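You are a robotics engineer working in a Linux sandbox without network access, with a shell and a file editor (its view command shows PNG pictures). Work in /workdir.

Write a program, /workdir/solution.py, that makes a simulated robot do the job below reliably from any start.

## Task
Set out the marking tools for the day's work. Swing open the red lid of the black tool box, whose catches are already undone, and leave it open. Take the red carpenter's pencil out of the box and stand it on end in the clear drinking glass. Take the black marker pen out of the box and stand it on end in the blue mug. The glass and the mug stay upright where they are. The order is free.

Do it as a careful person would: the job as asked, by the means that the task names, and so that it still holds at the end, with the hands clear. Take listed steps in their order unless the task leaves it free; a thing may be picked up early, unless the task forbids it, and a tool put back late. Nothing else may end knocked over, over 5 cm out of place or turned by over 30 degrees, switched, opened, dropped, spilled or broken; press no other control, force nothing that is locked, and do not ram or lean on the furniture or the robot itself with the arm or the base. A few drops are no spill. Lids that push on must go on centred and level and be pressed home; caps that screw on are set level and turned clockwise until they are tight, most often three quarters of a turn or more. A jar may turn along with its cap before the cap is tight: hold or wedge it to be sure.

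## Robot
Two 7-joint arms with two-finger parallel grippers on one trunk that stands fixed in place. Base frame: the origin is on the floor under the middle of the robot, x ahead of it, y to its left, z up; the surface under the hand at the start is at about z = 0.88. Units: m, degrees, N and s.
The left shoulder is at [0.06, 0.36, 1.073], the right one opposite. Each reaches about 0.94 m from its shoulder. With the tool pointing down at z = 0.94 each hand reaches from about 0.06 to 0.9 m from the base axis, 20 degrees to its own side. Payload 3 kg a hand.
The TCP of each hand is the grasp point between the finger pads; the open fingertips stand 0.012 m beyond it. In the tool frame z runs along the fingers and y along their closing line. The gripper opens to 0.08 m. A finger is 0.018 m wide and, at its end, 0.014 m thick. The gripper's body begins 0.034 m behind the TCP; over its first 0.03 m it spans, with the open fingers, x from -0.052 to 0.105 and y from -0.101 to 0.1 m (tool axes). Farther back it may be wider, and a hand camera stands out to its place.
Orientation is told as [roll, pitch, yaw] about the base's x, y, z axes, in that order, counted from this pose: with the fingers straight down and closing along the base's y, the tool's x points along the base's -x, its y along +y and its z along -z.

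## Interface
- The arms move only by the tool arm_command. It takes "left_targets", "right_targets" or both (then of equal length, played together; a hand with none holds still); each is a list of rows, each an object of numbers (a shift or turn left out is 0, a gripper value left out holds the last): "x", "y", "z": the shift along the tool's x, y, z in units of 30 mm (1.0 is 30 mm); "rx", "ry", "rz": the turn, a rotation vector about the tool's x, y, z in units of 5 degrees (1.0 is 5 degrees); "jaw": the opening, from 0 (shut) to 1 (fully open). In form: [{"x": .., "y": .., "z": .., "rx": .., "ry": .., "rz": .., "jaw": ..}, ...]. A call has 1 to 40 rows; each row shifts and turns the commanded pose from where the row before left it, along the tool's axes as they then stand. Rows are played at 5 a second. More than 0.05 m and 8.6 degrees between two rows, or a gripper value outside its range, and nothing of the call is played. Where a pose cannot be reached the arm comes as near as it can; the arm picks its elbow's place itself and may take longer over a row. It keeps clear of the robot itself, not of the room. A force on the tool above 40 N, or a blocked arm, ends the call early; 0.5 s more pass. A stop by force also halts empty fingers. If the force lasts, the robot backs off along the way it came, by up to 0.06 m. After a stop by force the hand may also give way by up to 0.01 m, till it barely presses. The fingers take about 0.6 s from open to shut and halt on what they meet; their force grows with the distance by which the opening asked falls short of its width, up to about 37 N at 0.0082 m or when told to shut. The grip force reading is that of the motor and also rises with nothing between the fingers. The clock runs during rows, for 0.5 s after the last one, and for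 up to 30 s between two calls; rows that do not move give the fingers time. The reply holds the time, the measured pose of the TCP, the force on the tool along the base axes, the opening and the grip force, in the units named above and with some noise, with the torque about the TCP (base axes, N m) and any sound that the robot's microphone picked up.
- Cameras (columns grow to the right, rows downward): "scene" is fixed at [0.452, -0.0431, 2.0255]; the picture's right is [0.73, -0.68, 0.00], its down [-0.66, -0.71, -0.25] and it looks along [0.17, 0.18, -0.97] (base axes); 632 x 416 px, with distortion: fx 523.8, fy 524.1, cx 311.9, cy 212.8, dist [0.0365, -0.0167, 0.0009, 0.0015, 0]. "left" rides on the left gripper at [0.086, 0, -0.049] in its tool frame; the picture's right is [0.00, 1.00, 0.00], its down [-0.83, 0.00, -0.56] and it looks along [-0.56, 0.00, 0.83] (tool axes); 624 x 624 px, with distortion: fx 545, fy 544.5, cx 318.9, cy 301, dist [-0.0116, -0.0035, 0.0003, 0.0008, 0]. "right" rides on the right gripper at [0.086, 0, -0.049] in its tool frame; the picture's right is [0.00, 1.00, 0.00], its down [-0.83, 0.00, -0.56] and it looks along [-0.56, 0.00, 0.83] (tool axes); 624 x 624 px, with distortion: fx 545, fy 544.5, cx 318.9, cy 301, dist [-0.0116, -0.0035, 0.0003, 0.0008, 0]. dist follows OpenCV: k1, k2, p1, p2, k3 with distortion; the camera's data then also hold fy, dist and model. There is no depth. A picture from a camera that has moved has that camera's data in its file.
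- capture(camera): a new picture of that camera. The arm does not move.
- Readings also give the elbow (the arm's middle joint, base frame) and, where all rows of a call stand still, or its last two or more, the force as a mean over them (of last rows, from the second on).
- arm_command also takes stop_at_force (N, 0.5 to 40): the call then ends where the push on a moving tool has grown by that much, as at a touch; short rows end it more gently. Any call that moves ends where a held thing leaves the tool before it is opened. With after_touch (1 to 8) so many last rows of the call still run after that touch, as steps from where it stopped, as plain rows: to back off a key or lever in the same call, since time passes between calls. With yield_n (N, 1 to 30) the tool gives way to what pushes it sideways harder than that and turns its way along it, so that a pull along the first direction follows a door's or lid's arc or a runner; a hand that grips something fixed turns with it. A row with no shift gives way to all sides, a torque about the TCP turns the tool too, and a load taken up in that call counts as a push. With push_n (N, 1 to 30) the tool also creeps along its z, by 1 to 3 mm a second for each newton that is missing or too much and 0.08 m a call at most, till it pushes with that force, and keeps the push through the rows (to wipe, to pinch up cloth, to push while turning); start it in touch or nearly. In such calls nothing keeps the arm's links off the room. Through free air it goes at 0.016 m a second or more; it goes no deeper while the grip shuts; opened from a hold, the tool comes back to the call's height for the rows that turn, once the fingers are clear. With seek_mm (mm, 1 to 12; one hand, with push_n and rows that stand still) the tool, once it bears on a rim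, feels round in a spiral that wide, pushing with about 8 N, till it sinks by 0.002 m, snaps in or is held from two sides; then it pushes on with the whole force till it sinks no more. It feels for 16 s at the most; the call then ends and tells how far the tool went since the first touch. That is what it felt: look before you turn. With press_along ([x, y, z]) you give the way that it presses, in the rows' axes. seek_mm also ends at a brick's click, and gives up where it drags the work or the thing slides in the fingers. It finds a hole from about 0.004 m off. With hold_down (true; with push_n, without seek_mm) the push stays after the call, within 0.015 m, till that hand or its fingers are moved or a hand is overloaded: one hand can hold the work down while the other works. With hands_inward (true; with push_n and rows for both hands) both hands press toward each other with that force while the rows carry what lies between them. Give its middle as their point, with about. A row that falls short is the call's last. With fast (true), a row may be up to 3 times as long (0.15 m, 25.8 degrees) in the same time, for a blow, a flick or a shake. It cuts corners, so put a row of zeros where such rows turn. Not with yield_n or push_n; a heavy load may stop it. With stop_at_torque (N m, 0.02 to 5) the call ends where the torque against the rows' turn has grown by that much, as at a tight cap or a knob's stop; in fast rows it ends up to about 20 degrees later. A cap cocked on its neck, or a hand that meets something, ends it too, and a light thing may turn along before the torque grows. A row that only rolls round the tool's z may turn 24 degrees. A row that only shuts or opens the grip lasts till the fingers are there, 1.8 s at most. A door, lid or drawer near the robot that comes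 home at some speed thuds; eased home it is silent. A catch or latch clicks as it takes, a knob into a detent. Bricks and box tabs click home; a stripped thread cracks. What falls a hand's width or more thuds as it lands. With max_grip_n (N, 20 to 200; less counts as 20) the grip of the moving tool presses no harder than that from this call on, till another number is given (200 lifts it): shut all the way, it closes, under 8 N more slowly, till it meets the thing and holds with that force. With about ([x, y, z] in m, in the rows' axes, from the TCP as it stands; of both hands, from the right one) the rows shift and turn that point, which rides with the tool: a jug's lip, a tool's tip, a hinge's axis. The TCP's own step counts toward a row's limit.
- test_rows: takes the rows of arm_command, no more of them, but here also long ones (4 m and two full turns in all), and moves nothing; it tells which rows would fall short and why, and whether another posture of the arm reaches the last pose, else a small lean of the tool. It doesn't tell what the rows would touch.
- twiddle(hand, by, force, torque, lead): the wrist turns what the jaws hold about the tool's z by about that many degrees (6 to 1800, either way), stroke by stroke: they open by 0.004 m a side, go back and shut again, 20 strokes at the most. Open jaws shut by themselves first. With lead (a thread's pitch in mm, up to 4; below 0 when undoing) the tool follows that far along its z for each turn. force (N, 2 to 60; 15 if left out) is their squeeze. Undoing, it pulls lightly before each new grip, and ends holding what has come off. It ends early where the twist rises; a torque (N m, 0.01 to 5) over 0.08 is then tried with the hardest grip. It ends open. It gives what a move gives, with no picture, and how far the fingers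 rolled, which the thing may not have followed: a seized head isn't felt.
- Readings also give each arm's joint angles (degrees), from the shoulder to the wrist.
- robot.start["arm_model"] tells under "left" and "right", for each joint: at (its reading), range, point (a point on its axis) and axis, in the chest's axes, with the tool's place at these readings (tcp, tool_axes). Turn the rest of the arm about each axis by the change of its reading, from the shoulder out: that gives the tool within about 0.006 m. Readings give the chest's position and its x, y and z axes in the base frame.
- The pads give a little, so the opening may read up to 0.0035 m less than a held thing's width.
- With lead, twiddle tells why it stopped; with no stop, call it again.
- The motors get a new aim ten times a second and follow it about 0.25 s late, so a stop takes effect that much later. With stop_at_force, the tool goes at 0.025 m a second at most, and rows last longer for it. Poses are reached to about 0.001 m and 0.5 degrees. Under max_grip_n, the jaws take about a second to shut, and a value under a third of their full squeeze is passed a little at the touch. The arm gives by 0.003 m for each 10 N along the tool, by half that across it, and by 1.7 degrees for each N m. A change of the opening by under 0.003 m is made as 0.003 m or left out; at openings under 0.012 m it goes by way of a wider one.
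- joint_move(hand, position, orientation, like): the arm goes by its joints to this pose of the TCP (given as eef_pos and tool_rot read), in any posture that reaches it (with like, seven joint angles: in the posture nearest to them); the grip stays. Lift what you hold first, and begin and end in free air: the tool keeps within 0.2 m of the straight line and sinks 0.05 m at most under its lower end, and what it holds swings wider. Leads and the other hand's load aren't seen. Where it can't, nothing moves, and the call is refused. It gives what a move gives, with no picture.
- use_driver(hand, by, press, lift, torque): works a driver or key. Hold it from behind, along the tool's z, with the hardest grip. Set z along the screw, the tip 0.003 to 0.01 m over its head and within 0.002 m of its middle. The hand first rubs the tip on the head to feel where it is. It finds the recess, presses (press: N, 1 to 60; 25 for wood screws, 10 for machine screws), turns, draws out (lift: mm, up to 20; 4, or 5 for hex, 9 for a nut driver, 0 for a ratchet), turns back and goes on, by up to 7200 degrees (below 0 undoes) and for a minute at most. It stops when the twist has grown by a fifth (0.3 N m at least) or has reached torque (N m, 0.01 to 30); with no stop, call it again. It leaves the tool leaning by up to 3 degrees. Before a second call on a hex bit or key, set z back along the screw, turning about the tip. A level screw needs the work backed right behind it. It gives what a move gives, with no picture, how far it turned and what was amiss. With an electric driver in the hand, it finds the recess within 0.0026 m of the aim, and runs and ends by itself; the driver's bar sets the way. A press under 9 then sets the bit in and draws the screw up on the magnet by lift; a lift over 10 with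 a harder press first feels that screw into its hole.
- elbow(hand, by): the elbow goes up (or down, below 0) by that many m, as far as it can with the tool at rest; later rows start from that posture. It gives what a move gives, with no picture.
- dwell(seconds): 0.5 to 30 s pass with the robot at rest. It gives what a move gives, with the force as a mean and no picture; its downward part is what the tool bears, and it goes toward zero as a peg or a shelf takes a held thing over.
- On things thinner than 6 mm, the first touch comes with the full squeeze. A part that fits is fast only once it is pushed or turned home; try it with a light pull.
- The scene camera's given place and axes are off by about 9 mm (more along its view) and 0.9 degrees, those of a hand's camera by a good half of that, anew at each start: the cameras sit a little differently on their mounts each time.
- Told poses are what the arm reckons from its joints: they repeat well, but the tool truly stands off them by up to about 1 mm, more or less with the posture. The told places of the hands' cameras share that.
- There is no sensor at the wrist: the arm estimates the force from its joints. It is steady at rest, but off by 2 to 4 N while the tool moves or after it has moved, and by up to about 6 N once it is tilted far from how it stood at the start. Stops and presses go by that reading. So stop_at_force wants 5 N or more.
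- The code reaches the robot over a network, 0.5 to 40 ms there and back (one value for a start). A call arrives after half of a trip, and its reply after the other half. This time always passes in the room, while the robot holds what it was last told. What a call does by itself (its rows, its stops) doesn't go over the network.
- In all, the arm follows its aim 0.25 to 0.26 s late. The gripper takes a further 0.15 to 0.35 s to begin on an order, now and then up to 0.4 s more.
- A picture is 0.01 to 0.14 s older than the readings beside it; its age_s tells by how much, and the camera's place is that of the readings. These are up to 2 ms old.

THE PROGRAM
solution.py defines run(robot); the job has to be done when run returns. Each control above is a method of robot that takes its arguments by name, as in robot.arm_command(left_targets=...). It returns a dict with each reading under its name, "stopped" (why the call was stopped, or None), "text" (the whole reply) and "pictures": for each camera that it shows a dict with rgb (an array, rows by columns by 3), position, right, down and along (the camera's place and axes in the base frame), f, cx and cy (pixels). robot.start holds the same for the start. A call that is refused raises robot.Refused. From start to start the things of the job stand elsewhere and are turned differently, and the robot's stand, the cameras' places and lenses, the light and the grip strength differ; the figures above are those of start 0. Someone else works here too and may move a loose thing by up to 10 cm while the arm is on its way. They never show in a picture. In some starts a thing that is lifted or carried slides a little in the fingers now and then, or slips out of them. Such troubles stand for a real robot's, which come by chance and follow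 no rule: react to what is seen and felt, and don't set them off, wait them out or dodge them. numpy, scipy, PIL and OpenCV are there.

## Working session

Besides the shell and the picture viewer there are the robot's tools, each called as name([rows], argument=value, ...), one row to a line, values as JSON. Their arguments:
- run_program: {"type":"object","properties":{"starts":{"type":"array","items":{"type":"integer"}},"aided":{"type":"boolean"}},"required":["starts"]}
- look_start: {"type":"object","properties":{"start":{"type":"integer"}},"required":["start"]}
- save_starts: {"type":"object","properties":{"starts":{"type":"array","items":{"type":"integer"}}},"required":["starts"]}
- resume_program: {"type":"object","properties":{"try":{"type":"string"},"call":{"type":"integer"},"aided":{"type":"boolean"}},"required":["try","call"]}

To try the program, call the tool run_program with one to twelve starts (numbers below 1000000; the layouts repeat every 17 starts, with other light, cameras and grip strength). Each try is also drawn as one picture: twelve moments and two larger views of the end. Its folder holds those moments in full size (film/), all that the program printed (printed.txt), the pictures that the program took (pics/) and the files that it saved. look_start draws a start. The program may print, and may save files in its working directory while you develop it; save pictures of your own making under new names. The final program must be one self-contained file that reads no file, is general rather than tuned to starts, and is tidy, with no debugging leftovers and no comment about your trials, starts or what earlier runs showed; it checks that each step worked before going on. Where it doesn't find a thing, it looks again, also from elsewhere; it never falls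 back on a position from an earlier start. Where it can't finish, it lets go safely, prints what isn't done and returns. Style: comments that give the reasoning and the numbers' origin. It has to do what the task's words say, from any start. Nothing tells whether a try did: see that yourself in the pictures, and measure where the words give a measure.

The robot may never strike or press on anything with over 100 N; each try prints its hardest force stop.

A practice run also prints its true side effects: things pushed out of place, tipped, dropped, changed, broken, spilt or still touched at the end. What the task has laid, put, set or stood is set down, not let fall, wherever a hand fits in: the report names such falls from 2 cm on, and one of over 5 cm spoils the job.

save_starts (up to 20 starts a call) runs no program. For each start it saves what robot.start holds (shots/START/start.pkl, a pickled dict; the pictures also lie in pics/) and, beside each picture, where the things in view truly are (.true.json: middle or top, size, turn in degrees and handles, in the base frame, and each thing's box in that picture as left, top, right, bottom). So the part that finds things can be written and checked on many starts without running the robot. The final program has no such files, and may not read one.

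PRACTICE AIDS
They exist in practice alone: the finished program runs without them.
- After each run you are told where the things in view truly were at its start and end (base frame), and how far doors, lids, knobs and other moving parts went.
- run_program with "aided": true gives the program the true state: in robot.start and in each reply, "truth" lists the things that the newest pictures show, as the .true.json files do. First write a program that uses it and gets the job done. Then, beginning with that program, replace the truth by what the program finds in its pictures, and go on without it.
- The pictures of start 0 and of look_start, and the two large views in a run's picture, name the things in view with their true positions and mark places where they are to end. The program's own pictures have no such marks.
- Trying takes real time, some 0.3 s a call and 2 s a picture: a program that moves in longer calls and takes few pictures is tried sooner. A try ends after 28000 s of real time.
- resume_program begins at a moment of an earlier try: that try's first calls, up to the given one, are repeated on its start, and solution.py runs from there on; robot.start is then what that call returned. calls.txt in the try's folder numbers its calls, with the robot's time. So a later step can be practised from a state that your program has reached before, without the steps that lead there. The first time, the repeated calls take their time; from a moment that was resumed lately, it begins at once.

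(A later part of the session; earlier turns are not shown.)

run_program(starts=[34,35,36,37,39,41,42,43], aided=true)

```text
start 34: the program ran to its end; ended at 266 s after 141 calls; force stops 0; side effects: none; picture: runs/015_start34/film.png
truly, at the start (base frame, m): tool box lid middle [0.727, 0.1, 1.044], turned to -0.0 degrees (shut 0.0, open 105.0); tumbler middle [0.6, 0.432, 0.926], turned 143.0 degrees; mug middle [0.639, -0.284, 0.927], turned 168.0 degrees; right tool box catch middle [0.602, -0.012, 0.96], turned to 100.0 degrees (shut 0.0, open 100.0)
truly, at the end (base frame, m): tool box lid middle [0.902, 0.106, 1.099], turned to 105.0 degrees (shut 0.0, open 105.0); tumbler middle [0.6, 0.432, 0.926], turned 143.0 degrees; marker pen middle [0.641, -0.275, 0.946], turned 143.0 degrees; mug middle [0.639, -0.285, 0.927], turned 168.0 degrees; left tool box catch middle [0.602, 0.218, 0.96], turned to 100.0 degrees (shut 0.0, open 100.0); bench drill chuck middle [0.9, -0.317, 1.096], turned to -0.0 degrees (shut 0.0, open 360.0); bench drill trigger middle [0.879, -0.375, 1.05], slid to -0.0 (shut 0.0, open 0.007); bench drill middle [0.869, -0.401, 1.032], turned 70.0 degrees
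truly, parts that move: tool box lid turns from 0 (shut) to 105 (open) degrees: -0 at the start, -0 to 105 on the way, 105 at the end; right tool box catch turns from 0 (shut) to 100 (open) degrees: 100 at the start, 100 to 100 on the way, 100 at the end; left tool box catch turns from 0 (shut) to 100 (open) degrees: 100 at the start, 100 to 100 on the way, 100 at the end; bench drill chuck turns from 0 (shut) to 360 (open) degrees: -0 at the start, -0 to -0 on the way, -0 at the end; bench drill trigger slides from 0 (shut) to 7 (open) mm: -0 at the start, -0 to -0 on the way, -0 at the end; dowel slides from 0 (shut) to 14 (open) mm: 0 at the start, 0 to 0 on the way, 0 at the end; first old screw head turns from 0 (shut) to 360 (open) degrees: 0 at the start, 0 to 0 on the way, 0 at the end; bench impact driver chuck turns from 0 (shut) to 360 (open) degrees: -0 at the start, -0 to -0 on the way, -0 at the end
The lid is open and both pens stand in their cups.

start 35: the program ran to its end; ended at 391 s after 195 calls; force stops 0; side effects: none; picture: runs/015_start35/film.png
truly, at the start (base frame, m): tool box lid middle [0.727, 0.05, 1.044], turned to -0.0 degrees (shut 0.0, open 105.0); tumbler middle [0.691, 0.548, 0.926], turned 8.0 degrees; mug middle [0.684, -0.451, 0.927], turned 45.0 degrees; left tool box catch middle [0.602, 0.162, 0.96], turned to 100.0 degrees (shut 0.0, open 100.0)
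truly, at the end (base frame, m): tool box lid middle [0.903, 0.055, 1.099], turned to 105.0 degrees (shut 0.0, open 105.0); carpenter pencil middle [0.69, 0.531, 0.954], turned -93.0 degrees; tumbler middle [0.691, 0.548, 0.926], turned 8.0 degrees; marker pen middle [0.651, -0.463, 0.946], turned 170.0 degrees; mug middle [0.684, -0.451, 0.927], turned 46.0 degrees; left tool box catch middle [0.603, 0.168, 0.96], turned to 100.0 degrees (shut 0.0, open 100.0); bench drill chuck middle [0.9, -0.367, 1.096], turned to -0.0 degrees (shut 0.0, open 360.0)
truly, parts that move: tool box lid turns from 0 (shut) to 105 (open) degrees: -0 at the start, -0 to 105 on the way, 105 at the end; left tool box catch turns from 0 (shut) to 100 (open) degrees: 100 at the start, 100 to 100 on the way, 100 at the end; bench drill chuck turns from 0 (shut) to 360 (open) degrees: -0 at the start, -0 to -0 on the way, -0 at the end; right tool box catch turns from 0 (shut) to 100 (open) degrees: 100 at the start, 100 to 100 on the way, 100 at the end; dowel slides from 0 (shut) to 14 (open) mm: 0 at the start, 0 to 0 on the way, 0 at the end; first old screw head turns from 0 (shut) to 360 (open) degrees: 0 at the start, 0 to 0 on the way, 0 at the end; bench drill direction switch slides from -4 (shut) to 4 (open) mm: 4 at the start, 4 to 4 on the way, 4 at the end; bench drill trigger slides from 0 (shut) to 7 (open) mm: -0 at the start, -0 to -0 on the way, -0 at the end
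the fingers came up without the marker
the fingers came up without the marker
the fingers came up without the marker
The lid is open and both pens stand in their cups.

start 36: the program ran to its end; ended at 347 s after 177 calls; force stops 0; side effects: none; picture: runs/015_start36/film.png
truly, at the start (base frame, m): tool box lid middle [0.727, 0.05, 1.044], turned to -0.0 degrees (shut 0.0, open 105.0); tumbler middle [0.567, 0.582, 0.926], turned 64.0 degrees; mug middle [0.692, -0.322, 0.927], turned 35.0 degrees
truly, at the end (base frame, m): tool box lid middle [0.906, 0.051, 1.099], turned to 105.0 degrees (shut 0.0, open 105.0); carpenter pencil middle [0.584, 0.582, 0.954], turned 0.0 degrees; tumbler middle [0.567, 0.582, 0.926], turned 64.0 degrees; marker pen middle [0.698, -0.335, 0.946], turned 2.0 degrees; mug middle [0.692, -0.322, 0.927], turned 35.0 degrees; left tool box catch middle [0.607, 0.167, 0.96], turned to 100.0 degrees (shut 0.0, open 100.0); bench drill chuck middle [0.9, -0.367, 1.096], turned to -0.0 degrees (shut 0.0, open 360.0)
truly, parts that move: tool box lid turns from 0 (shut) to 105 (open) degrees: -0 at the start, -0 to 105 on the way, 105 at the end; left tool box catch turns from 0 (shut) to 100 (open) degrees: 100 at the start, 100 to 100 on the way, 100 at the end; bench drill chuck turns from 0 (shut) to 360 (open) degrees: -0 at the start, -0 to -0 on the way, -0 at the end; right tool box catch turns from 0 (shut) to 100 (open) degrees: 100 at the start, 100 to 100 on the way, 100 at the end; dowel slides from 0 (shut) to 14 (open) mm: 0 at the start, 0 to 0 on the way, 0 at the end; first old screw head turns from 0 (shut) to 360 (open) degrees: 0 at the start, 0 to 0 on the way, 0 at the end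; bench drill direction switch slides from -4 (shut) to 4 (open) mm: 4 at the start, 4 to 4 on the way, 4 at the end; bench drill trigger slides from 0 (shut) to 7 (open) mm: -0 at the start, -0 to -0 on the way, -0 at the end
the fingers came up without the marker
the fingers came up without the marker
The lid is open and both pens stand in their cups.

start 37: the program ran to its end; ended at 314 s after 159 calls; force stops 0; side effects: none; picture: runs/015_start37/film.png
truly, at the start (base frame, m): tool box lid middle [0.727, 0.0, 1.044], turned to -0.0 degrees (shut 0.0, open 105.0); tumbler middle [0.525, 0.164, 0.926], turned 143.0 degrees; mug middle [0.717, -0.476, 0.927], turned -45.0 degrees
truly, at the end (base frame, m): tool box lid middle [0.904, 0.0, 1.099], turned to 105.0 degrees (shut 0.0, open 105.0); carpenter pencil middle [0.538, 0.142, 0.966], turned 128.0 degrees; tumbler middle [0.525, 0.164, 0.926], turned 143.0 degrees; marker pen middle [0.707, -0.483, 0.946], turned -90.0 degrees; mug middle [0.717, -0.476, 0.927], turned -44.0 degrees; bench drill chuck middle [0.9, -0.417, 1.096], turned to -0.0 degrees (shut 0.0, open 360.0); bench drill direction switch middle [0.868, -0.494, 1.067], slid to 0.004 (shut -0.004, open 0.004); right tool box catch middle [0.606, -0.116, 0.96], turned to 100.0 degrees (shut 0.0, open 100.0)
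truly, parts that move: tool box lid turns from 0 (shut) to 105 (open) degrees: -0 at the start, -0 to 105 on the way, 105 at the end; bench drill chuck turns from 0 (shut) to 360 (open) degrees: -0 at the start, -0 to -0 on the way, -0 at the end; bench drill direction switch slides from -4 (shut) to 4 (open) mm: 4 at the start, 4 to 4 on the way, 4 at the end; right tool box catch turns from 0 (shut) to 100 (open) degrees: 100 at the start, 100 to 100 on the way, 100 at the end; left tool box catch turns from 0 (shut) to 100 (open) degrees: 100 at the start, 100 to 100 on the way, 100 at the end; first old screw head turns from 0 (shut) to 360 (open) degrees: 0 at the start, 0 to 0 on the way, 0 at the end; dowel slides from 0 (shut) to 14 (open) mm: 0 at the start, 0 to 0 on the way, 0 at the end; bench drill trigger slides from 0 (shut) to 7 (open) mm: -0 at the start, -0 to -0 on the way, -0 at the end
the fingers came up without the pencil
The lid is open and both pens stand in their cups.

start 39: the program ran to its end; ended at 307 s after 168 calls; force stops 0; side effects: none; picture: runs/015_start39/film.png
truly, at the start (base frame, m): tool box lid middle [0.727, 0.05, 1.044], turned to -0.0 degrees (shut 0.0, open 105.0); tumbler middle [0.652, 0.339, 0.926], turned -65.0 degrees; mug middle [0.664, -0.31, 0.927], turned -21.0 degrees; left tool box catch middle [0.602, 0.162, 0.96], turned to 100.0 degrees (shut 0.0, open 100.0)
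truly, at the end (base frame, m): tool box lid middle [0.903, 0.056, 1.099], turned to 105.0 degrees (shut 0.0, open 105.0); carpenter pencil middle [0.633, 0.338, 0.955], turned 168.0 degrees; tumbler middle [0.652, 0.339, 0.926], turned -65.0 degrees; marker pen middle [0.659, -0.288, 0.946], turned 52.0 degrees; mug middle [0.664, -0.31, 0.927], turned -21.0 degrees; left tool box catch middle [0.603, 0.166, 0.96], turned to 100.0 degrees (shut 0.0, open 100.0); bench drill chuck middle [0.9, -0.367, 1.096], turned to -0.0 degrees (shut 0.0, open 360.0)
truly, parts that move: tool box lid turns from 0 (shut) to 105 (open) degrees: -0 at the start, -0 to 105 on the way, 105 at the end; left tool box catch turns from 0 (shut) to 100 (open) degrees: 100 at the start, 100 to 100 on the way, 100 at the end; bench drill direction switch slides from -4 (shut) to 4 (open) mm: 4 at the start, 4 to 4 on the way, 4 at the end; bench drill chuck turns from 0 (shut) to 360 (open) degrees: -0 at the start, -0 to -0 on the way, -0 at the end; right tool box catch turns from 0 (shut) to 100 (open) degrees: 100 at the start, 100 to 100 on the way, 100 at the end; dowel slides from 0 (shut) to 14 (open) mm: 0 at the start, 0 to 0 on the way, 0 at the end; first old screw head turns from 0 (shut) to 360 (open) degrees: 0 at the start, 0 to 0 on the way, 0 at the end; bench drill trigger slides from 0 (shut) to 7 (open) mm: -0 at the start, -0 to -0 on the way, -0 at the end
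the lid isn't where it was seen before
the lid isn't where it was seen before
the lid isn't where it was seen before
The lid is open and both pens stand in their cups.

start 41: the program ran to its end; ended at 267 s after 141 calls; force stops 0; side effects: none; picture: runs/015_start41/film.png
truly, at the start (base frame, m): tool box lid middle [0.727, 0.05, 1.044], turned to -0.0 degrees (shut 0.0, open 105.0); tumbler middle [0.711, 0.462, 0.926], turned 135.0 degrees; mug middle [0.726, -0.473, 0.927], turned 28.0 degrees
truly, at the end (base frame, m): tool box lid middle [0.903, 0.055, 1.099], turned to 105.0 degrees (shut 0.0, open 105.0); carpenter pencil middle [0.714, 0.446, 0.954], turned -82.0 degrees; tumbler middle [0.711, 0.462, 0.926], turned 135.0 degrees; marker pen middle [0.724, -0.468, 0.946], turned 37.0 degrees; mug middle [0.726, -0.473, 0.927], turned 28.0 degrees; left tool box catch middle [0.602, 0.165, 0.96], turned to 100.0 degrees (shut 0.0, open 100.0); bench drill chuck middle [0.9, -0.367, 1.096], turned to -0.0 degrees (shut 0.0, open 360.0)
truly, parts that move: tool box lid turns from 0 (shut) to 105 (open) degrees: -0 at the start, -0 to 105 on the way, 105 at the end; left tool box catch turns from 0 (shut) to 100 (open) degrees: 100 at the start, 100 to 100 on the way, 100 at the end; bench drill direction switch slides from -4 (shut) to 4 (open) mm: 4 at the start, 4 to 4 on the way, 4 at the end; bench drill chuck turns from 0 (shut) to 360 (open) degrees: -0 at the start, -0 to -0 on the way, -0 at the end; right tool box catch turns from 0 (shut) to 100 (open) degrees: 100 at the start, 100 to 100 on the way, 100 at the end; dowel slides from 0 (shut) to 14 (open) mm: 0 at the start, 0 to 0 on the way, 0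 at the end; first old screw head turns from 0 (shut) to 360 (open) degrees: 0 at the start, 0 to 0 on the way, 0 at the end; bench drill trigger slides from 0 (shut) to 7 (open) mm: -0 at the start, -0 to -0 on the way, -0 at the end
The lid is open and both pens stand in their cups.

start 42: the program ran to its end; ended at 266 s after 141 calls; force stops 0; side effects: none; picture: runs/015_start42/film.png
truly, at the start (base frame, m): tool box lid middle [0.727, 0.1, 1.044], turned to -0.0 degrees (shut 0.0, open 105.0); tumbler middle [0.545, 0.588, 0.926], turned -104.0 degrees; mug middle [0.615, -0.18, 0.927], turned 22.0 degrees; left tool box catch middle [0.602, 0.212, 0.96], turned to 100.0 degrees (shut 0.0, open 100.0)
truly, at the end (base frame, m): tool box lid middle [0.903, 0.106, 1.099], turned to 105.0 degrees (shut 0.0, open 105.0); tumbler middle [0.545, 0.588, 0.926], turned -104.0 degrees; marker pen middle [0.585, -0.171, 0.946], turned 132.0 degrees; mug middle [0.615, -0.18, 0.927], turned 22.0 degrees; left tool box catch middle [0.603, 0.218, 0.96], turned to 100.0 degrees (shut 0.0, open 100.0); bench drill direction switch middle [0.868, -0.394, 1.067], slid to 0.004 (shut -0.004, open 0.004); bench drill chuck middle [0.9, -0.317, 1.096], turned to -0.0 degrees (shut 0.0, open 360.0); bench drill trigger middle [0.879, -0.375, 1.05], slid to -0.0 (shut 0.0, open 0.007); bench drill middle [0.869, -0.401, 1.032], turned 70.0 degrees
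truly, parts that move: tool box lid turns from 0 (shut) to 105 (open) degrees: -0 at the start, -0 to 105 on the way, 105 at the end; left tool box catch turns from 0 (shut) to 100 (open) degrees: 100 at the start, 100 to 100 on the way, 100 at the end; bench drill direction switch slides from -4 (shut) to 4 (open) mm: 4 at the start, 4 to 4 on the way, 4 at the end; bench drill chuck turns from 0 (shut) to 360 (open) degrees: -0 at the start, -0 to -0 on the way, -0 at the end; bench drill trigger slides from 0 (shut) to 7 (open) mm: -0 at the start, -0 to -0 on the way, -0 at the end; right tool box catch turns from 0 (shut) to 100 (open) degrees: 100 at the start, 100 to 100 on the way, 100 at the end; dowel slides from 0 (shut) to 14 (open) mm: 0 at the start, 0 to 0 on the way, 0 at the end; first old screw head turns from 0 (shut) to 360 (open) degrees: 0 at the start, 0 to 0 on the way, 0 at the end
The lid is open and both pens stand in their cups.

start 43: the program ran to its end; ended at 363 s after 177 calls; force stops 0; side effects: none; picture: runs/015_start43/film.png
truly, at the start (base frame, m): tool box lid middle [0.727, 0.05, 1.044], turned to -0.0 degrees (shut 0.0, open 105.0); tumbler middle [0.571, 0.34, 0.926], turned 135.0 degrees; mug middle [0.727, -0.397, 0.927], turned -120.0 degrees; right tool box catch middle [0.602, -0.062, 0.96], turned to 100.0 degrees (shut 0.0, open 100.0)
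truly, at the end (base frame, m): tool box lid middle [0.902, 0.056, 1.099], turned to 105.0 degrees (shut 0.0, open 105.0); carpenter pencil middle [0.558, 0.362, 0.965], turned -58.0 degrees; tumbler middle [0.571, 0.34, 0.926], turned 135.0 degrees; marker pen middle [0.737, -0.362, 0.946], turned 86.0 degrees; mug middle [0.727, -0.397, 0.927], turned -120.0 degrees; left tool box catch middle [0.602, 0.168, 0.96], turned to 100.0 degrees (shut 0.0, open 100.0); bench drill chuck middle [0.9, -0.367, 1.096], turned to -0.0 degrees (shut 0.0, open 360.0)
truly, parts that move: tool box lid turns from 0 (shut) to 105 (open) degrees: -0 at the start, -0 to 105 on the way, 105 at the end; right tool box catch turns from 0 (shut) to 100 (open) degrees: 100 at the start, 100 to 100 on the way, 100 at the end; left tool box catch turns from 0 (shut) to 100 (open) degrees: 100 at the start, 100 to 100 on the way, 100 at the end; bench drill chuck turns from 0 (shut) to 360 (open) degrees: -0 at the start, -0 to -0 on the way, -0 at the end; dowel slides from 0 (shut) to 14 (open) mm: 0 at the start, 0 to 0 on the way, 0 at the end; first old screw head turns from 0 (shut) to 360 (open) degrees: 0 at the start, 0 to 0 on the way, 0 at the end; bench drill direction switch slides from -4 (shut) to 4 (open) mm: 4 at the start, 4 to 4 on the way, 4 at the end; bench drill trigger slides from 0 (shut) to 7 (open) mm: -0 at the start, -0 to -0 on the way, -0 at the end
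the fingers came up without the pencil
the fingers came up without the pencil
The lid is open and both pens stand in their cups.
```

```bash
cd /workdir; ls; ls dev; ls runs 2>/dev/null | tail -20; wc -l src/*.py
```

```text
dev
pics
runs
shots
solution.py
src
start0
view
bars.py
base.py
build.sh
data.py
devcal.pkl
devcal.py
e1.py
e2.py
e3.py
e4.py
e5.py
e6.py
e7.py
fing.pkl
kin.py
lean.py
lib.py
mont.py
rep.py
shift.pkl
show.py
src_v1
t1.py
t10.py
t11.py
t12.py
t13.py
t14.py
t15.py
t16.py
t17.py
t2.py
t3.py
t4.py
t5.py
t6.py
t7.py
t8.py
t9.py
v1.py
vis.py
wrap.py
012_start21
012_start22
012_start23
012_start24
012_start25
012_start26
012_start27
012_start28
012_start29
013_start19
014_start38
014_start40
015_start34
015_start35
015_start36
015_start37
015_start39
015_start41
015_start42
015_start43
  180 src/p1_model.py
  220 src/p2_vision.py
  145 src/p3_arm.py
  433 src/p4_job.py
  978 total
```

```bash
cd /workdir; cat src/p1_model.py src/p2_vision.py
```

```text
"""Opens the tool box, stands the marker in the mug and the pencil in the glass.

The gripper's body fits into the box only upright, so there it can only take a pen across its length. The cups
are so deep that a pen reaches their floor only when held by its very end. So one hand lifts the pen out and
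offers it, and the hand on the cup's side takes it by the end and sets it down.

Units are m, degrees and N. Places are in the base frame unless a comment says otherwise.
"""
import itertools
from collections import namedtuple

import cv2
import numpy as np
from scipy.optimize import minimize
from scipy.spatial.transform import Rotation

Pose = namedtuple('Pose', 'p R')
Pen = namedtuple('Pen', 'name colour length width height')
Cup = namedtuple('Cup', 'name colour radius floor rim reach')
Bar = namedtuple('Bar', 'centre heading')                   # where a pen lies
Block = namedtuple('Block', 'top heading half rounding')    # an obstacle that stands on the bench
Grasp = namedtuple('Grasp', 'pen pose heading opening tail on_top')     # tail: the pen's length behind the TCP

X, Y, UP = np.eye(3)

# The things' sizes are measured on the things themselves; where they stand is always found in the pictures.
BENCH = 0.88
MARKER = Pen('marker', 'dark', 0.12, 0.012, 0.012)
PENCIL = Pen('pencil', 'red', 0.15, 0.014, 0.008)
MUG = Cup('mug', 'blue', 0.038, BENCH + 0.008, BENCH + 0.095, 0.078)    # its reach takes in the handle
GLASS = Cup('glass', 'dark', 0.0385, BENCH + 0.013, BENCH + 0.092, 0.04)

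# The box, in its own frame (see Box). The keepers are the two tabs on the lid's front that the catches hook over.
BOX_HALF = np.array([0.104, 0.2])
BOX_WALL, BOX_FLOOR, BOX_RIM, BOX_CORNER = 0.005, 0.004, 0.123, 0.014
HINGE = np.array([0.106, 0.0, 0.124])
LID_HEIGHT, LID_FILLET, LID_OPEN = 0.046, 0.008, 105.0
KEEPER, KEEPER_WIDTH = np.array([-0.115, 0.112, 0.129]), 0.032

# From the robot's description, but for the dark pads' outline, which is measured on the fingers.
SHOULDER = np.array([0.06, 0.36])
JAW_SPAN, FINGER_HALF, FINGER_THICK, FINGERTIP, PALM = 0.08, 0.009, 0.014, 0.012, 0.034
PAD_EDGE, PAD_TIP = 0.0083, 0.0095

# The force reading is off by up to 4 N in motion: a touch lies just above that, a collision well above.
TOUCH, GUARD = 6, 12

# A pen held by its end reaches this far behind the TCP: past the whole pad, and well short of the palm.
OVERLAP = 0.016
# For that, the offered end has to stand clear of the giver's body, which reaches 0.052 to that side.
TAIL = 0.055
# What is carried passes the box's rim with a few centimetres to spare.
CLEAR = BENCH + BOX_RIM + 0.035
# How far out to its side an arm looks down on the bench; each view takes in 0.3 to either side.
LOOKOUTS = (0.36, 0.12, 0.58)
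# One round does one thing about a pen (roll it free, lay it right, stand it); a bad place takes up to five.
ROUNDS = 10


class Failed(Exception):
    """A step didn't work; the message says what was seen or felt."""


# ---------------------------------------------------------------- geometry

def about(axis, degrees):
    return Rotation.from_rotvec(np.multiply(axis, degrees), degrees=True).as_matrix()


def level(heading):
    """The level unit vector with this heading."""
    return np.array([np.cos(np.radians(heading)), np.sin(np.radians(heading)), 0.0])


def tool(pitch, heading=0.0):
    """Tool axes with the camera toward `heading` and the fingers `pitch` below level on that side."""
    return about(UP, heading) @ about(Y, pitch - 90) @ np.diag([1.0, -1.0, -1.0])


def unit(vectors):
    return vectors / np.linalg.norm(vectors, axis=-1, keepdims=True)


def at_height(point, z):
    return np.array([point[0], point[1], z])


def span(half, step):
    n = round(half / step)
    return np.arange(-n, n + 1) * step


def grid(centre, a, b, half_a, half_b, step):
    return centre + span(half_a, step)[:, None, None] * a + span(half_b, step)[None, :, None] * b


def cuboid(xs, ys, zs, step):
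    """Points that fill a cuboid, at most a step apart."""
    return np.array(list(itertools.product(*[np.linspace(a, b, int((b - a) / step) + 2) for a, b in (xs, ys, zs)])))


def room(points, blocks):
    """How far a set of points (the last axis but one) keeps from the blocks, sideways and below their tops."""
    least = np.ones(points.shape[:-2])
    for block in blocks:
        q = (points - block.top) @ about(UP, block.heading)
        gaps = np.linalg.norm(np.maximum(np.abs(q[..., :2]) - block.half, 0), axis=-1) - block.rounding
        least = np.minimum(least, np.where(q[..., 2] < 0, gaps, 1).min(-1))
    return least


def pen_block(pen, bar):
    return Block(bar.centre + pen.height / 2 * UP, bar.heading, (pen.length / 2, pen.width / 2), 0)


def finger(opening, side):
    """The corners of a finger in tool axes. It is cranked outward by its own thickness toward the palm."""
    tip = cuboid((-FINGER_HALF, FINGER_HALF), (0, FINGER_THICK), (-0.008, FINGERTIP), 1)
    root = cuboid((-0.011, 0.011), (0, 2 * FINGER_THICK), (-PALM, -0.02), 1)
    return (np.vstack([tip, root]) + opening / 2 * Y) * [1, side, 1]


def tip_depth(R):
    """How far the fingers reach below the TCP."""
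    return -(finger(0, 1) @ R.T)[:, 2].min()


# The gripper's wide, flat body, and across it the narrow mount with the camera, in tool axes.
HAND_BODY = np.vstack([cuboid((-0.032, 0.032), (-0.101, 0.101), (-0.125, -PALM), 0.025),
                       cuboid((-0.052, 0.105), (-0.03, 0.03), (-0.08, -PALM), 0.025)])


class Box:
    """The tool box's place. Its frame lies on the bench under its middle, x from the catches to the hinge."""

    def __init__(self, x, y, yaw):
        self.place = np.array([x, y, yaw])
        self.origin, self.yaw, self.axes = np.array([x, y, BENCH]), yaw, about(UP, yaw)

    def world(self, points):
        return np.asarray(points) @ self.axes.T + self.origin

    def local(self, points):
        return (points - self.origin) @ self.axes

    def covers(self, points, margin=0.0):
        """Whether points lie within the box's plan, grown by a margin."""
        q = self.local(points)
        return (np.abs(q[..., 0]) < BOX_HALF[0] + margin) & (np.abs(q[..., 1]) < BOX_HALF[1] + margin)

    def on_lid(self, points, angle):
        """Where points of the shut lid are once it has swung by this angle."""
        return self.world((np.asarray(points) - HINGE) @ about(Y, angle).T + HINGE)

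    def walls(self):
        """The obstacles for a hand inside: four blocks, each as big as the box, round its hollow."""
        dx, dy = 2 * BOX_HALF - BOX_WALL
        return [Block(self.world([x, y, BOX_RIM + 0.005]), self.yaw, BOX_HALF, 0)
                for x, y in ((dx, 0), (-dx, 0), (0, dy), (0, -dy))]

    def outside(self):
        """The obstacles for a hand outside: the body, the open lid behind it and the undone catches in front."""
        parts = [([0, 0, BOX_RIM + 0.005], BOX_HALF), ([0.155, 0, 0.34], (0.055, BOX_HALF[1]))]
        parts += [([-0.131, side * KEEPER[1], 0.1], (0.027, 0.02)) for side in (1, -1)]
        return [Block(self.world(top), self.yaw, half, 0) for top, half in parts]


def box_outline(inset, height):
    """Points round the box's plan, whose corners are rounded."""
    rays = np.array([level(a)[:2] for a in np.arange(7.5, 360, 15)])
    plan = np.sign(rays) * (BOX_HALF - BOX_CORNER) + rays * (BOX_CORNER - inset)
    return np.column_stack([plan, np.full(len(plan), height)])


BODY_SHAPE = np.vstack([box_outline(0, 0), box_outline(0, BOX_RIM)])
LID_SHAPE = np.vstack([box_outline(0, HINGE[2])] + [
    box_outline(LID_FILLET * (1 - np.cos(a)), HINGE[2] + LID_HEIGHT - LID_FILLET * (1 - np.sin(a)))
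    for a in np.radians([0, 30, 60, 90])])


# ---------------------------------------------------------------- seeing

class View:
    """A picture, read at points of the room."""

    def __init__(self, picture, shift=0.0):
        self.picture = picture
        self.origin = picture['position'] + shift
        self.axes = np.column_stack([picture[k] for k in ('right', 'down', 'along')])
        r, g, b = cv2.split(cv2.GaussianBlur(picture['rgb'].astype(np.float32), (0, 0), 0.7))
        self.layers = {
            'red': np.clip(np.minimum(r - g, r - 2 * g + b) / (r + 20) / 0.4, 0, 1),
            'blue': np.clip((b - r) / (b + 20), -0.1, 1),
            'dark': -np.log(np.maximum(r, b) + 10),
            'white': np.log(b + 10)}

    def hide(self, points):
        """Marks what lies behind these points' hull as unseen."""
        hull = cv2.convexHull(self.pixels(points).astype(np.int32))
        for layer in self.layers.values():
            cv2.fillConvexPoly(layer, hull, np.nan)

    def pixels(self, points):
        p = self.picture
        q = (points - self.origin) @ self.axes
        depth = np.maximum(q[..., 2], 1e-3)
        x, y = q[..., 0] / depth, q[..., 1] / depth
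        k1, k2, p1, p2, k3 = p.get('dist', np.zeros(5))
        s = np.minimum(x * x + y * y, 1.0)
        k = 1 + s * (k1 + s * (k2 + s * k3))
        u = p['cx'] + p['f'] * (x * k + 2 * p1 * x * y + p2 * (s + 2 * x * x))
        v = p['cy'] + p.get('fy', p['f']) * (y * k + 2 * p2 * x * y + p1 * (s + 2 * y * y))
        return np.stack([u, v], -1).astype(np.float32)

    def read(self, colour, points):
        return sample(self.layers[colour], self.pixels(points))


def sample(layer, pixels):
    """The layer's values at these pixels; NaN stands for unseen."""
    rows = pixels.reshape(len(pixels), -1, 2).astype(np.float32)
    return cv2.remap(layer, rows, None, cv2.INTER_LINEAR, borderValue=np.nan).reshape(pixels.shape[:-1])


def best(scores):
    at = np.unravel_index(np.argmax(scores), scores.shape)
    return float(scores[at]), at


def camera_shift(picture, pose):
    """How far a hand camera sits from its told place (tool axes), and how well that fits."""
    view, step = View(picture), 0.0001
    tip = pose.p + pose.R @ [FINGER_HALF, 0, PAD_TIP]
    points = grid(tip, -pose.R[:, 2], pose.R[:, 1], 0.028, 0.03, step)
    edges = np.nan_to_num(np.gradient(cv2.GaussianBlur(view.read('white', points), (0, 0), 1.5), axis=1))
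    back, aside = np.meshgrid(np.arange(-40, 101) * step, np.abs(np.arange(-110, 111)) * step, indexing='ij')
    fits = []
    for scale in np.arange(0.8, 1.25, 0.003):
        white = np.clip(back / step + 0.5, 0, 1) * np.clip((aside - PAD_EDGE * scale) / step + 0.5, 0, 1)
        pattern = np.gradient(cv2.GaussianBlur(white.astype(np.float32), (0, 0), 2.5), axis=1)
        score, (i, j) = best(cv2.matchTemplate(edges, pattern, cv2.TM_CCORR_NORMED))
        fits.append((score, tip - (points[i + 40, j + 110] - view.origin) / scale))
    score, origin = max(fits, key=lambda fit: fit[0])
    return pose.R.T @ (origin - view.origin), score


def outline_contrast(view, layer, points, gap):
    """Inside less outside of the layer, `gap` pixels to either side, all round the points' outline."""
    hull = cv2.convexHull(view.pixels(points))[:, 0].astype(float)
    sides = np.roll(hull, -1, axis=0) - hull
    lengths = np.hypot(*sides.T)
    ends = np.cumsum(lengths)
    way = np.linspace(0, ends[-1], 1000, endpoint=False)
    k = np.searchsorted(ends, way, 'right')
    along = sides[k] / lengths[k, None]
    on, out = hull[k] + along * (way - ends[k] + lengths[k])[:, None], along[:, ::-1] * [1, -1]
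    return np.clip(sample(layer, on - gap * out) - sample(layer, on + gap * out), -1, 1)


def fit_box(view, box, colour, shape):
    """Moves the box till the shape's outline lies on the colour's edge, from coarse to fine."""
    layer, units = view.layers[colour], np.array([0.001, 0.001, 0.3])
    seen = np.isfinite(layer).astype(np.float32)
    for blur in (12, 4, 1.2):
        soft = cv2.GaussianBlur(np.nan_to_num(layer), (0, 0), blur) / (cv2.GaussianBlur(seen, (0, 0), blur) + 1e-6)
        soft[seen == 0] = np.nan

        def misfit(step):
            contrast = outline_contrast(view, soft, Box(*box.place + step * units).world(shape), blur)
            return 1e-3 * np.sum((step / blur) ** 2) - np.nansum(contrast) / max(np.isfinite(contrast).sum(), 50)

        simplex = np.vstack([np.zeros(3), np.eye(3) * blur])
        step = minimize(misfit, simplex[0], method='Nelder-Mead',
                        options={'initial_simplex': simplex, 'xatol': 0.05, 'fatol': 1e-3}).x
        box = Box(*box.place + step * units)
    contrast = outline_contrast(view, layer, box.world(shape), 4)
    return box, np.sum(contrast > 0.3) / max(np.isfinite(contrast).sum(), 50)


def find_lid(view):
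    """The box under the place that best holds a lid-sized patch of red, and the share of red there."""
    step, fits = 0.005, []
    size = tuple(round(2 * half / step) for half in BOX_HALF[::-1])
    for yaw in range(-40, 41, 5):
        points = grid(np.array([0.7, 0, BENCH + HINGE[2] + LID_HEIGHT]), level(yaw), level(yaw + 90), 0.45, 0.7, step)
        score, at = best(cv2.blur(np.nan_to_num(view.read('red', points)), size))
        fits.append((score, Box(*points[at][:2], yaw)))
    score, box = max(fits, key=lambda fit: fit[0])
    return box, score


def shows_open_lid(view, box):
    """Whether the lid's red shows where it stands when open, and not where it lies when shut."""
    sheet = grid(HINGE * UP, X, Y, 0.08, 0.17, 0.01)
    shut, swung = (np.nanmean(view.read('red', box.on_lid(sheet, angle))) for angle in (0, LID_OPEN))
    return shut < 0.25 and swung > 0.5


def ring_scores(view, cup, centres):
    """How much of the cup's rim shows round each of these points, from -1 to 1."""
    total = 0
    for angle in range(0, 360, 10):
        inside, on, outside = (view.read(cup.colour, centres + (cup.radius + d) * level(angle))
                               for d in (-0.004, 0, 0.004))
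        if cup is MUG:
            ridge = (on - inside) / 0.1
        else:
            ridge = (on - np.maximum(inside, outside)) / 0.3
        total = total + np.clip(np.nan_to_num(ridge), -1, 1)
    return total / 36


def find_ring(view, cup, near, half):
    """The middle of the cup's rim within `half` of a point, and its score."""
    middle = np.array([near[0], near[1], cup.rim])
    for reach, step in ((half, 0.002), (0.003, 0.0005)):
        centres = grid(middle, X, Y, reach, reach, step)
        score, at = best(cv2.GaussianBlur(ring_scores(view, cup, centres), (0, 0), 0.001 / step))
        middle = centres[at]
    return middle, float(ring_scores(view, cup, middle[None])[0])


def bar_scores(image, pen, step, in_box):
    """How well a pen that lies along the image's first axis shows round each point, 1 at best.

    It has an edge on either side that runs for its length and no farther. On the bench it has to stand out from
    all that lies within a finger's thickness, which rules out the stripes on other tools. In the box the marker
    is hardly darker than the floor; there it mostly counts that the edges are crisp, which no shadow's are.
    """
    def beside(values, side, distances):
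        return [np.roll(values, side * round((pen.width / 2 + d) / step), 1) for d in distances]

    image = cv2.GaussianBlur(image, (1, round(0.008 / step) | 1), 0.002 / step)
    detail = np.abs(image - cv2.GaussianBlur(image, (round(0.006 / step) | 1, 1), 0.0012 / step))
    sides, away = [], round((pen.length / 2 + 0.012) / step)
    for side in (1, -1):
        flank = np.maximum.reduce(beside(image, side, (-0.002, -0.001, 0)))
        if in_box:
            ground = np.minimum.reduce(beside(image, side, (0.002, 0.004, 0.007)))
            crisp = np.maximum.reduce(beside(detail, side, (-0.002, -0.001, 0, 0.001)))
            edge = 0.3 * np.clip((flank - ground) / 0.3, -0.5, 1) + 0.7 * np.tanh(crisp / 0.02 - 0.2)
        else:
            ground = np.fmax.reduce(beside(image, side, (0.004, 0.008, 0.012)))
            edge = np.clip((flank - ground) / 0.5, -0.5, 1)
        body, beyond = (cv2.blur(np.nan_to_num(edge), (1, round(length / step) | 1)) for length in (pen.length, 0.02))
        sides.append(body - np.clip(np.maximum(np.roll(beyond, away, 0), np.roll(beyond, -away, 0)), 0, 1))
    return (np.minimum(*sides) + np.mean(sides, axis=0)) / 2


def find_bar(view, pen, box, in_box, near, reach):
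    """The pen lying on the box's floor, or else on the bench, within reach of a point, and its score."""
    def search(centre, headings, reach, step):
        fits = []
        for heading in headings:
            along, across = level(heading), level(heading + 90)
            points = grid(centre, along, across, reach + pen.length / 2 + 0.025, reach + 0.02, step)
            # The bench is seen past the box, the floor through its opening; the walls' glossy feet are left out.
            rays = points - view.origin
            at_rim = view.origin + rays * (BENCH + BOX_RIM - view.origin[2]) / rays[0, 0, 2]
            in_sight = box.covers(at_rim, -0.008) & box.covers(points, -0.016) if in_box else ~box.covers(at_rim, 0.008)
            pixels = view.pixels(points)
            image = np.where(in_sight, sample(view.layers[pen.colour], pixels), np.float32('nan'))
            scores = bar_scores(image, pen, step, in_box)
            if pen is MARKER:   # the pencil's edges aren't to pass for the marker's
                red = np.nan_to_num(sample(view.layers['red'], pixels))
                scores -= 2 * cv2.blur(red, (1, round(pen.length / step)))
            possible = np.linalg.norm(points - centre, axis=-1) < reach
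            for end in (-0.5, 0.5):
                possible &= box.covers(points + end * pen.length * along, -BOX_WALL) == in_box
            score, at = best(np.where(possible, cv2.GaussianBlur(scores, (0, 0), 0.001 / step), -1))
            fits.append([*points[at], heading, score])
        return np.array(fits)

    middle = at_height(near, BENCH + BOX_FLOOR * in_box + pen.height / 2)
    rough = max(search(middle, np.arange(-90, 90, 3.0), reach, 0.001), key=lambda fit: fit[4])
    fits = search(rough[:3], rough[3] + span(8, 0.5), 0.01, 0.0005)
    # The score is flat round its peak, so the pen lies in the middle of the fits that are nearly the best.
    score = fits[:, 4].max()
    mean = np.average(fits, axis=0, weights=np.exp((fits[:, 4] - score) / 0.04))
    return Bar(mean[:3], mean[3]), score


def standing_score(view, pen, cup, centre):
    """How well the pen shows in the cup, at best over every way that it can stand or lean there."""
    spots = grid(centre, X, Y, 0.032, 0.032, 0.004).reshape(-1, 3)
    spots = spots[np.linalg.norm(spots - centre, axis=1) < cup.radius - 0.005]
    feet = spots[::2, None, None] - (cup.rim - cup.floor) * UP
    axes = unit(spots[None, :, None] - feet)
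    points = (feet + axes * np.linspace(0.3, 1, 12)[:, None] * pen.length).reshape(-1, 12, 3)
    axes, rays = axes.reshape(-1, 1, 3), unit(points - view.origin)
    across = np.cross(axes, rays)
    inside, outside = ([view.read(pen.colour, points + side * distance * unit(across)) for side in (1, -1)]
                       for distance in (0.0025, pen.width / 2 + 0.005))
    ridge = np.clip(np.nan_to_num(np.minimum(*inside) - np.maximum(*outside)) / 0.7, -1, 1)
    at_rim = points + rays * ((cup.rim - points[..., 2]) / rays[..., 2])[..., None]
    in_sight = (points[..., 2] > cup.rim) | (np.linalg.norm(at_rim - centre, axis=-1) < cup.radius)
    weights = in_sight * np.linalg.norm(across, axis=-1)
    return float(np.max((ridge * weights).sum(1) / np.maximum(weights.sum(1), 4)))
```

```bash
cd /workdir; cat src/p3_arm.py
```

```text
# ---------------------------------------------------------------- moving

class Arm:
    """One arm with its gripper and camera. `readings` is the newest reply, shared by both arms."""

    def __init__(self, robot, name, readings):
        self.robot, self.name, self.readings = robot, name, readings
        self.side = 1 if name == 'left' else -1
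        self.camera_shift = np.zeros(3)
        self.opening = JAW_SPAN
        self.grasp = None   # how it took the pen that it holds across its length

    @property
    def pose(self):
        turn = Rotation.from_euler('xyz', self.readings[f'{self.name}_tool_rot'], degrees=True).as_matrix()
        return Pose(np.array(self.readings[f'{self.name}_eef_pos']), turn @ tool(90, 180))

    @property
    def width(self):
        return self.readings[f'{self.name}_width']

    def shifted(self, way):
        return Pose(self.pose.p + way, self.pose.R)

    def from_shoulder(self, point):
        """The level distance and the heading from the shoulder to a point."""
        x, y = point[:2] - SHOULDER * [1, self.side]
        return np.hypot(x, y), np.degrees(np.arctan2(y, x))

    def lean_and_heading(self, R):
        """Tool axes as a lean from straight down (a rotation vector) and the camera's heading.

        The wrist can't turn all the way round: its gap lies where the camera points to the other arm's side.
        Headings are counted from there, so that a turn between two of them goes round the open way.
        """
        axis = np.cross(-UP, R[:, 2])
        lean = axis / (np.linalg.norm(axis) + 1e-12) * np.degrees(np.arccos(np.clip(-R[2, 2], -1, 1)))
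        x = about(lean, -1) @ R[:, 0]
        heading = self.side * np.degrees(np.arctan2(x[1], x[0]))
        return np.append(lean, self.side * ((heading + 80) % 360 - 80))

    def rows(self, poses, step, turn=7):
        """Rows that go straight through the poses, by at most `step` m and `turn` degrees (8.6 are allowed)."""
        rows, here = [], self.pose
        for start, goal in zip([here, *poses], poses):
            first = self.lean_and_heading(start.R)
            way, swing = goal.p - start.p, self.lean_and_heading(goal.R) - first
            count = int(max(np.linalg.norm(way) / step, (np.linalg.norm(swing[:3]) + abs(swing[3])) / turn)) + 1
            for share in np.arange(1, count + 1) / count:
                *lean, heading = first + share * swing
                there = Pose(start.p + share * way, about(lean, 1) @ tool(90, heading))
                shift = here.R.T @ (there.p - here.p) / 0.03    # rows count in units of 30 mm and 5 degrees
                twist = Rotation.from_matrix(here.R.T @ there.R).as_rotvec(degrees=True) / 5
                rows.append(dict(zip(('x', 'y', 'z', 'rx', 'ry', 'rz'), map(float, (*shift, *twist)))))
                here = there
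        return rows

    def play(self, rows, **options):
        """Plays the rows, 40 to a call, and gives the reason if they were stopped."""
        for first in range(0, len(rows), 40):
            reply = self.robot.arm_command(**{f'{self.name}_targets': rows[first:first + 40]}, **options)
            self.readings.update(reply)
            if reply['stopped']:
                return reply['stopped']
        return None

    def reaches(self, *poses):
        reply = self.robot.test_rows(**{f'{self.name}_targets': self.rows(poses, 0.1, 30)})
        return 'every row is in reach' in reply['text']

    def go(self, *poses, step=0.03, **options):
        """Goes through the poses in straight lines, and fails unless it arrives."""
        stopped = self.play(self.rows(poses, step), **options)
        if stopped:
            raise Failed(f'the {self.name} arm was {stopped}')
        off = Rotation.from_matrix(self.pose.R.T @ poses[-1].R).magnitude()
        if np.linalg.norm(self.pose.p - poses[-1].p) > 0.008 or np.degrees(off) > 4:
            raise Failed(f'the {self.name} arm fell short of its pose')

    def ease(self, *poses):
        """Goes slowly, for places where the hand might meet something."""
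        self.go(*poses, step=0.01, stop_at_force=GUARD)

    def set_down(self, depth, press=False):
        """Sinks till it touches and tells whether it did. Then it lifts clear by a hair, or presses with 6 N."""
        touched = self.play(self.rows([self.shifted(-depth * UP)], 0.002), stop_at_force=TOUCH)
        self.go(self.shifted((-0.002 if press else 0.001) * UP))    # the arm gives by 1 mm for 3 N
        return bool(touched)

    def travel(self, pose):
        """Goes to a high pose by the joints, into a posture with the elbow up and no joint near its end.

        Long straight moves would pass the shoulder's singular posture and could leave the upper arm wound up.
        """
        angles = Rotation.from_matrix(pose.R @ tool(90, 180).T).as_euler('xyz', degrees=True)
        wrist = self.side * self.lean_and_heading(pose.R)[3] - 170
        try:
            reply = self.robot.joint_move(hand=self.name, position=pose.p.tolist(), orientation=angles.tolist(),
                                          like=[0, 0, 0, 110, 0, 50, float(wrist)])
        except self.robot.Refused as refusal:
            raise Failed(f"the {self.name} arm can't get there: {refusal}") from None
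        self.readings.update(reply)
        if reply['stopped']:
            raise Failed(f"the {self.name} arm was {reply['stopped']}")

    def lookout(self, out=SHOULDER[1]):
        """A high pose from which the camera looks down on the bench, this far out to the arm's side."""
        return Pose(np.array([0.53, self.side * out, BENCH + 0.45]), tool(50))

    def park(self):
        """Rises as far as it can, up to where even a pen's foot clears the box, and goes to the lookout."""
        rise = CLEAR + PENCIL.length - self.pose.p[2]
        if rise > 0:
            self.play(self.rows([self.shifted(rise * UP)], 0.02))
        if np.linalg.norm(self.pose.p - self.lookout().p) > 0.005:
            self.travel(self.lookout())

    def grip(self, opening, force=200):
        self.opening, self.grasp = opening, None
        self.play([{'jaw': opening / JAW_SPAN}], max_grip_n=force)

    def holds(self):
        """Whether the jaws are shut on something as thick as one pen: 8 to 14 mm, less up to 3.5 for the pads."""
        return self.opening == 0 and 0.004 < self.width < 0.016

    def look(self):
        picture = self.robot.capture(camera=self.name)['pictures'][self.name]
        p, R = self.pose
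        view = View(picture, R @ self.camera_shift)
        for side in (1, -1):
            view.hide(p + finger(self.width, side) @ R.T)
        return view

    def calibrate(self):
        """Measures where the camera sits on the hand, against another background if the first won't do."""
        self.grip(0)
        for out in LOOKOUTS:
            self.travel(self.lookout(out))
            shift, score = camera_shift(self.robot.capture(camera=self.name)['pictures'][self.name], self.pose)
            if score > 0.8:
                self.camera_shift = shift
                break
        self.park()
```

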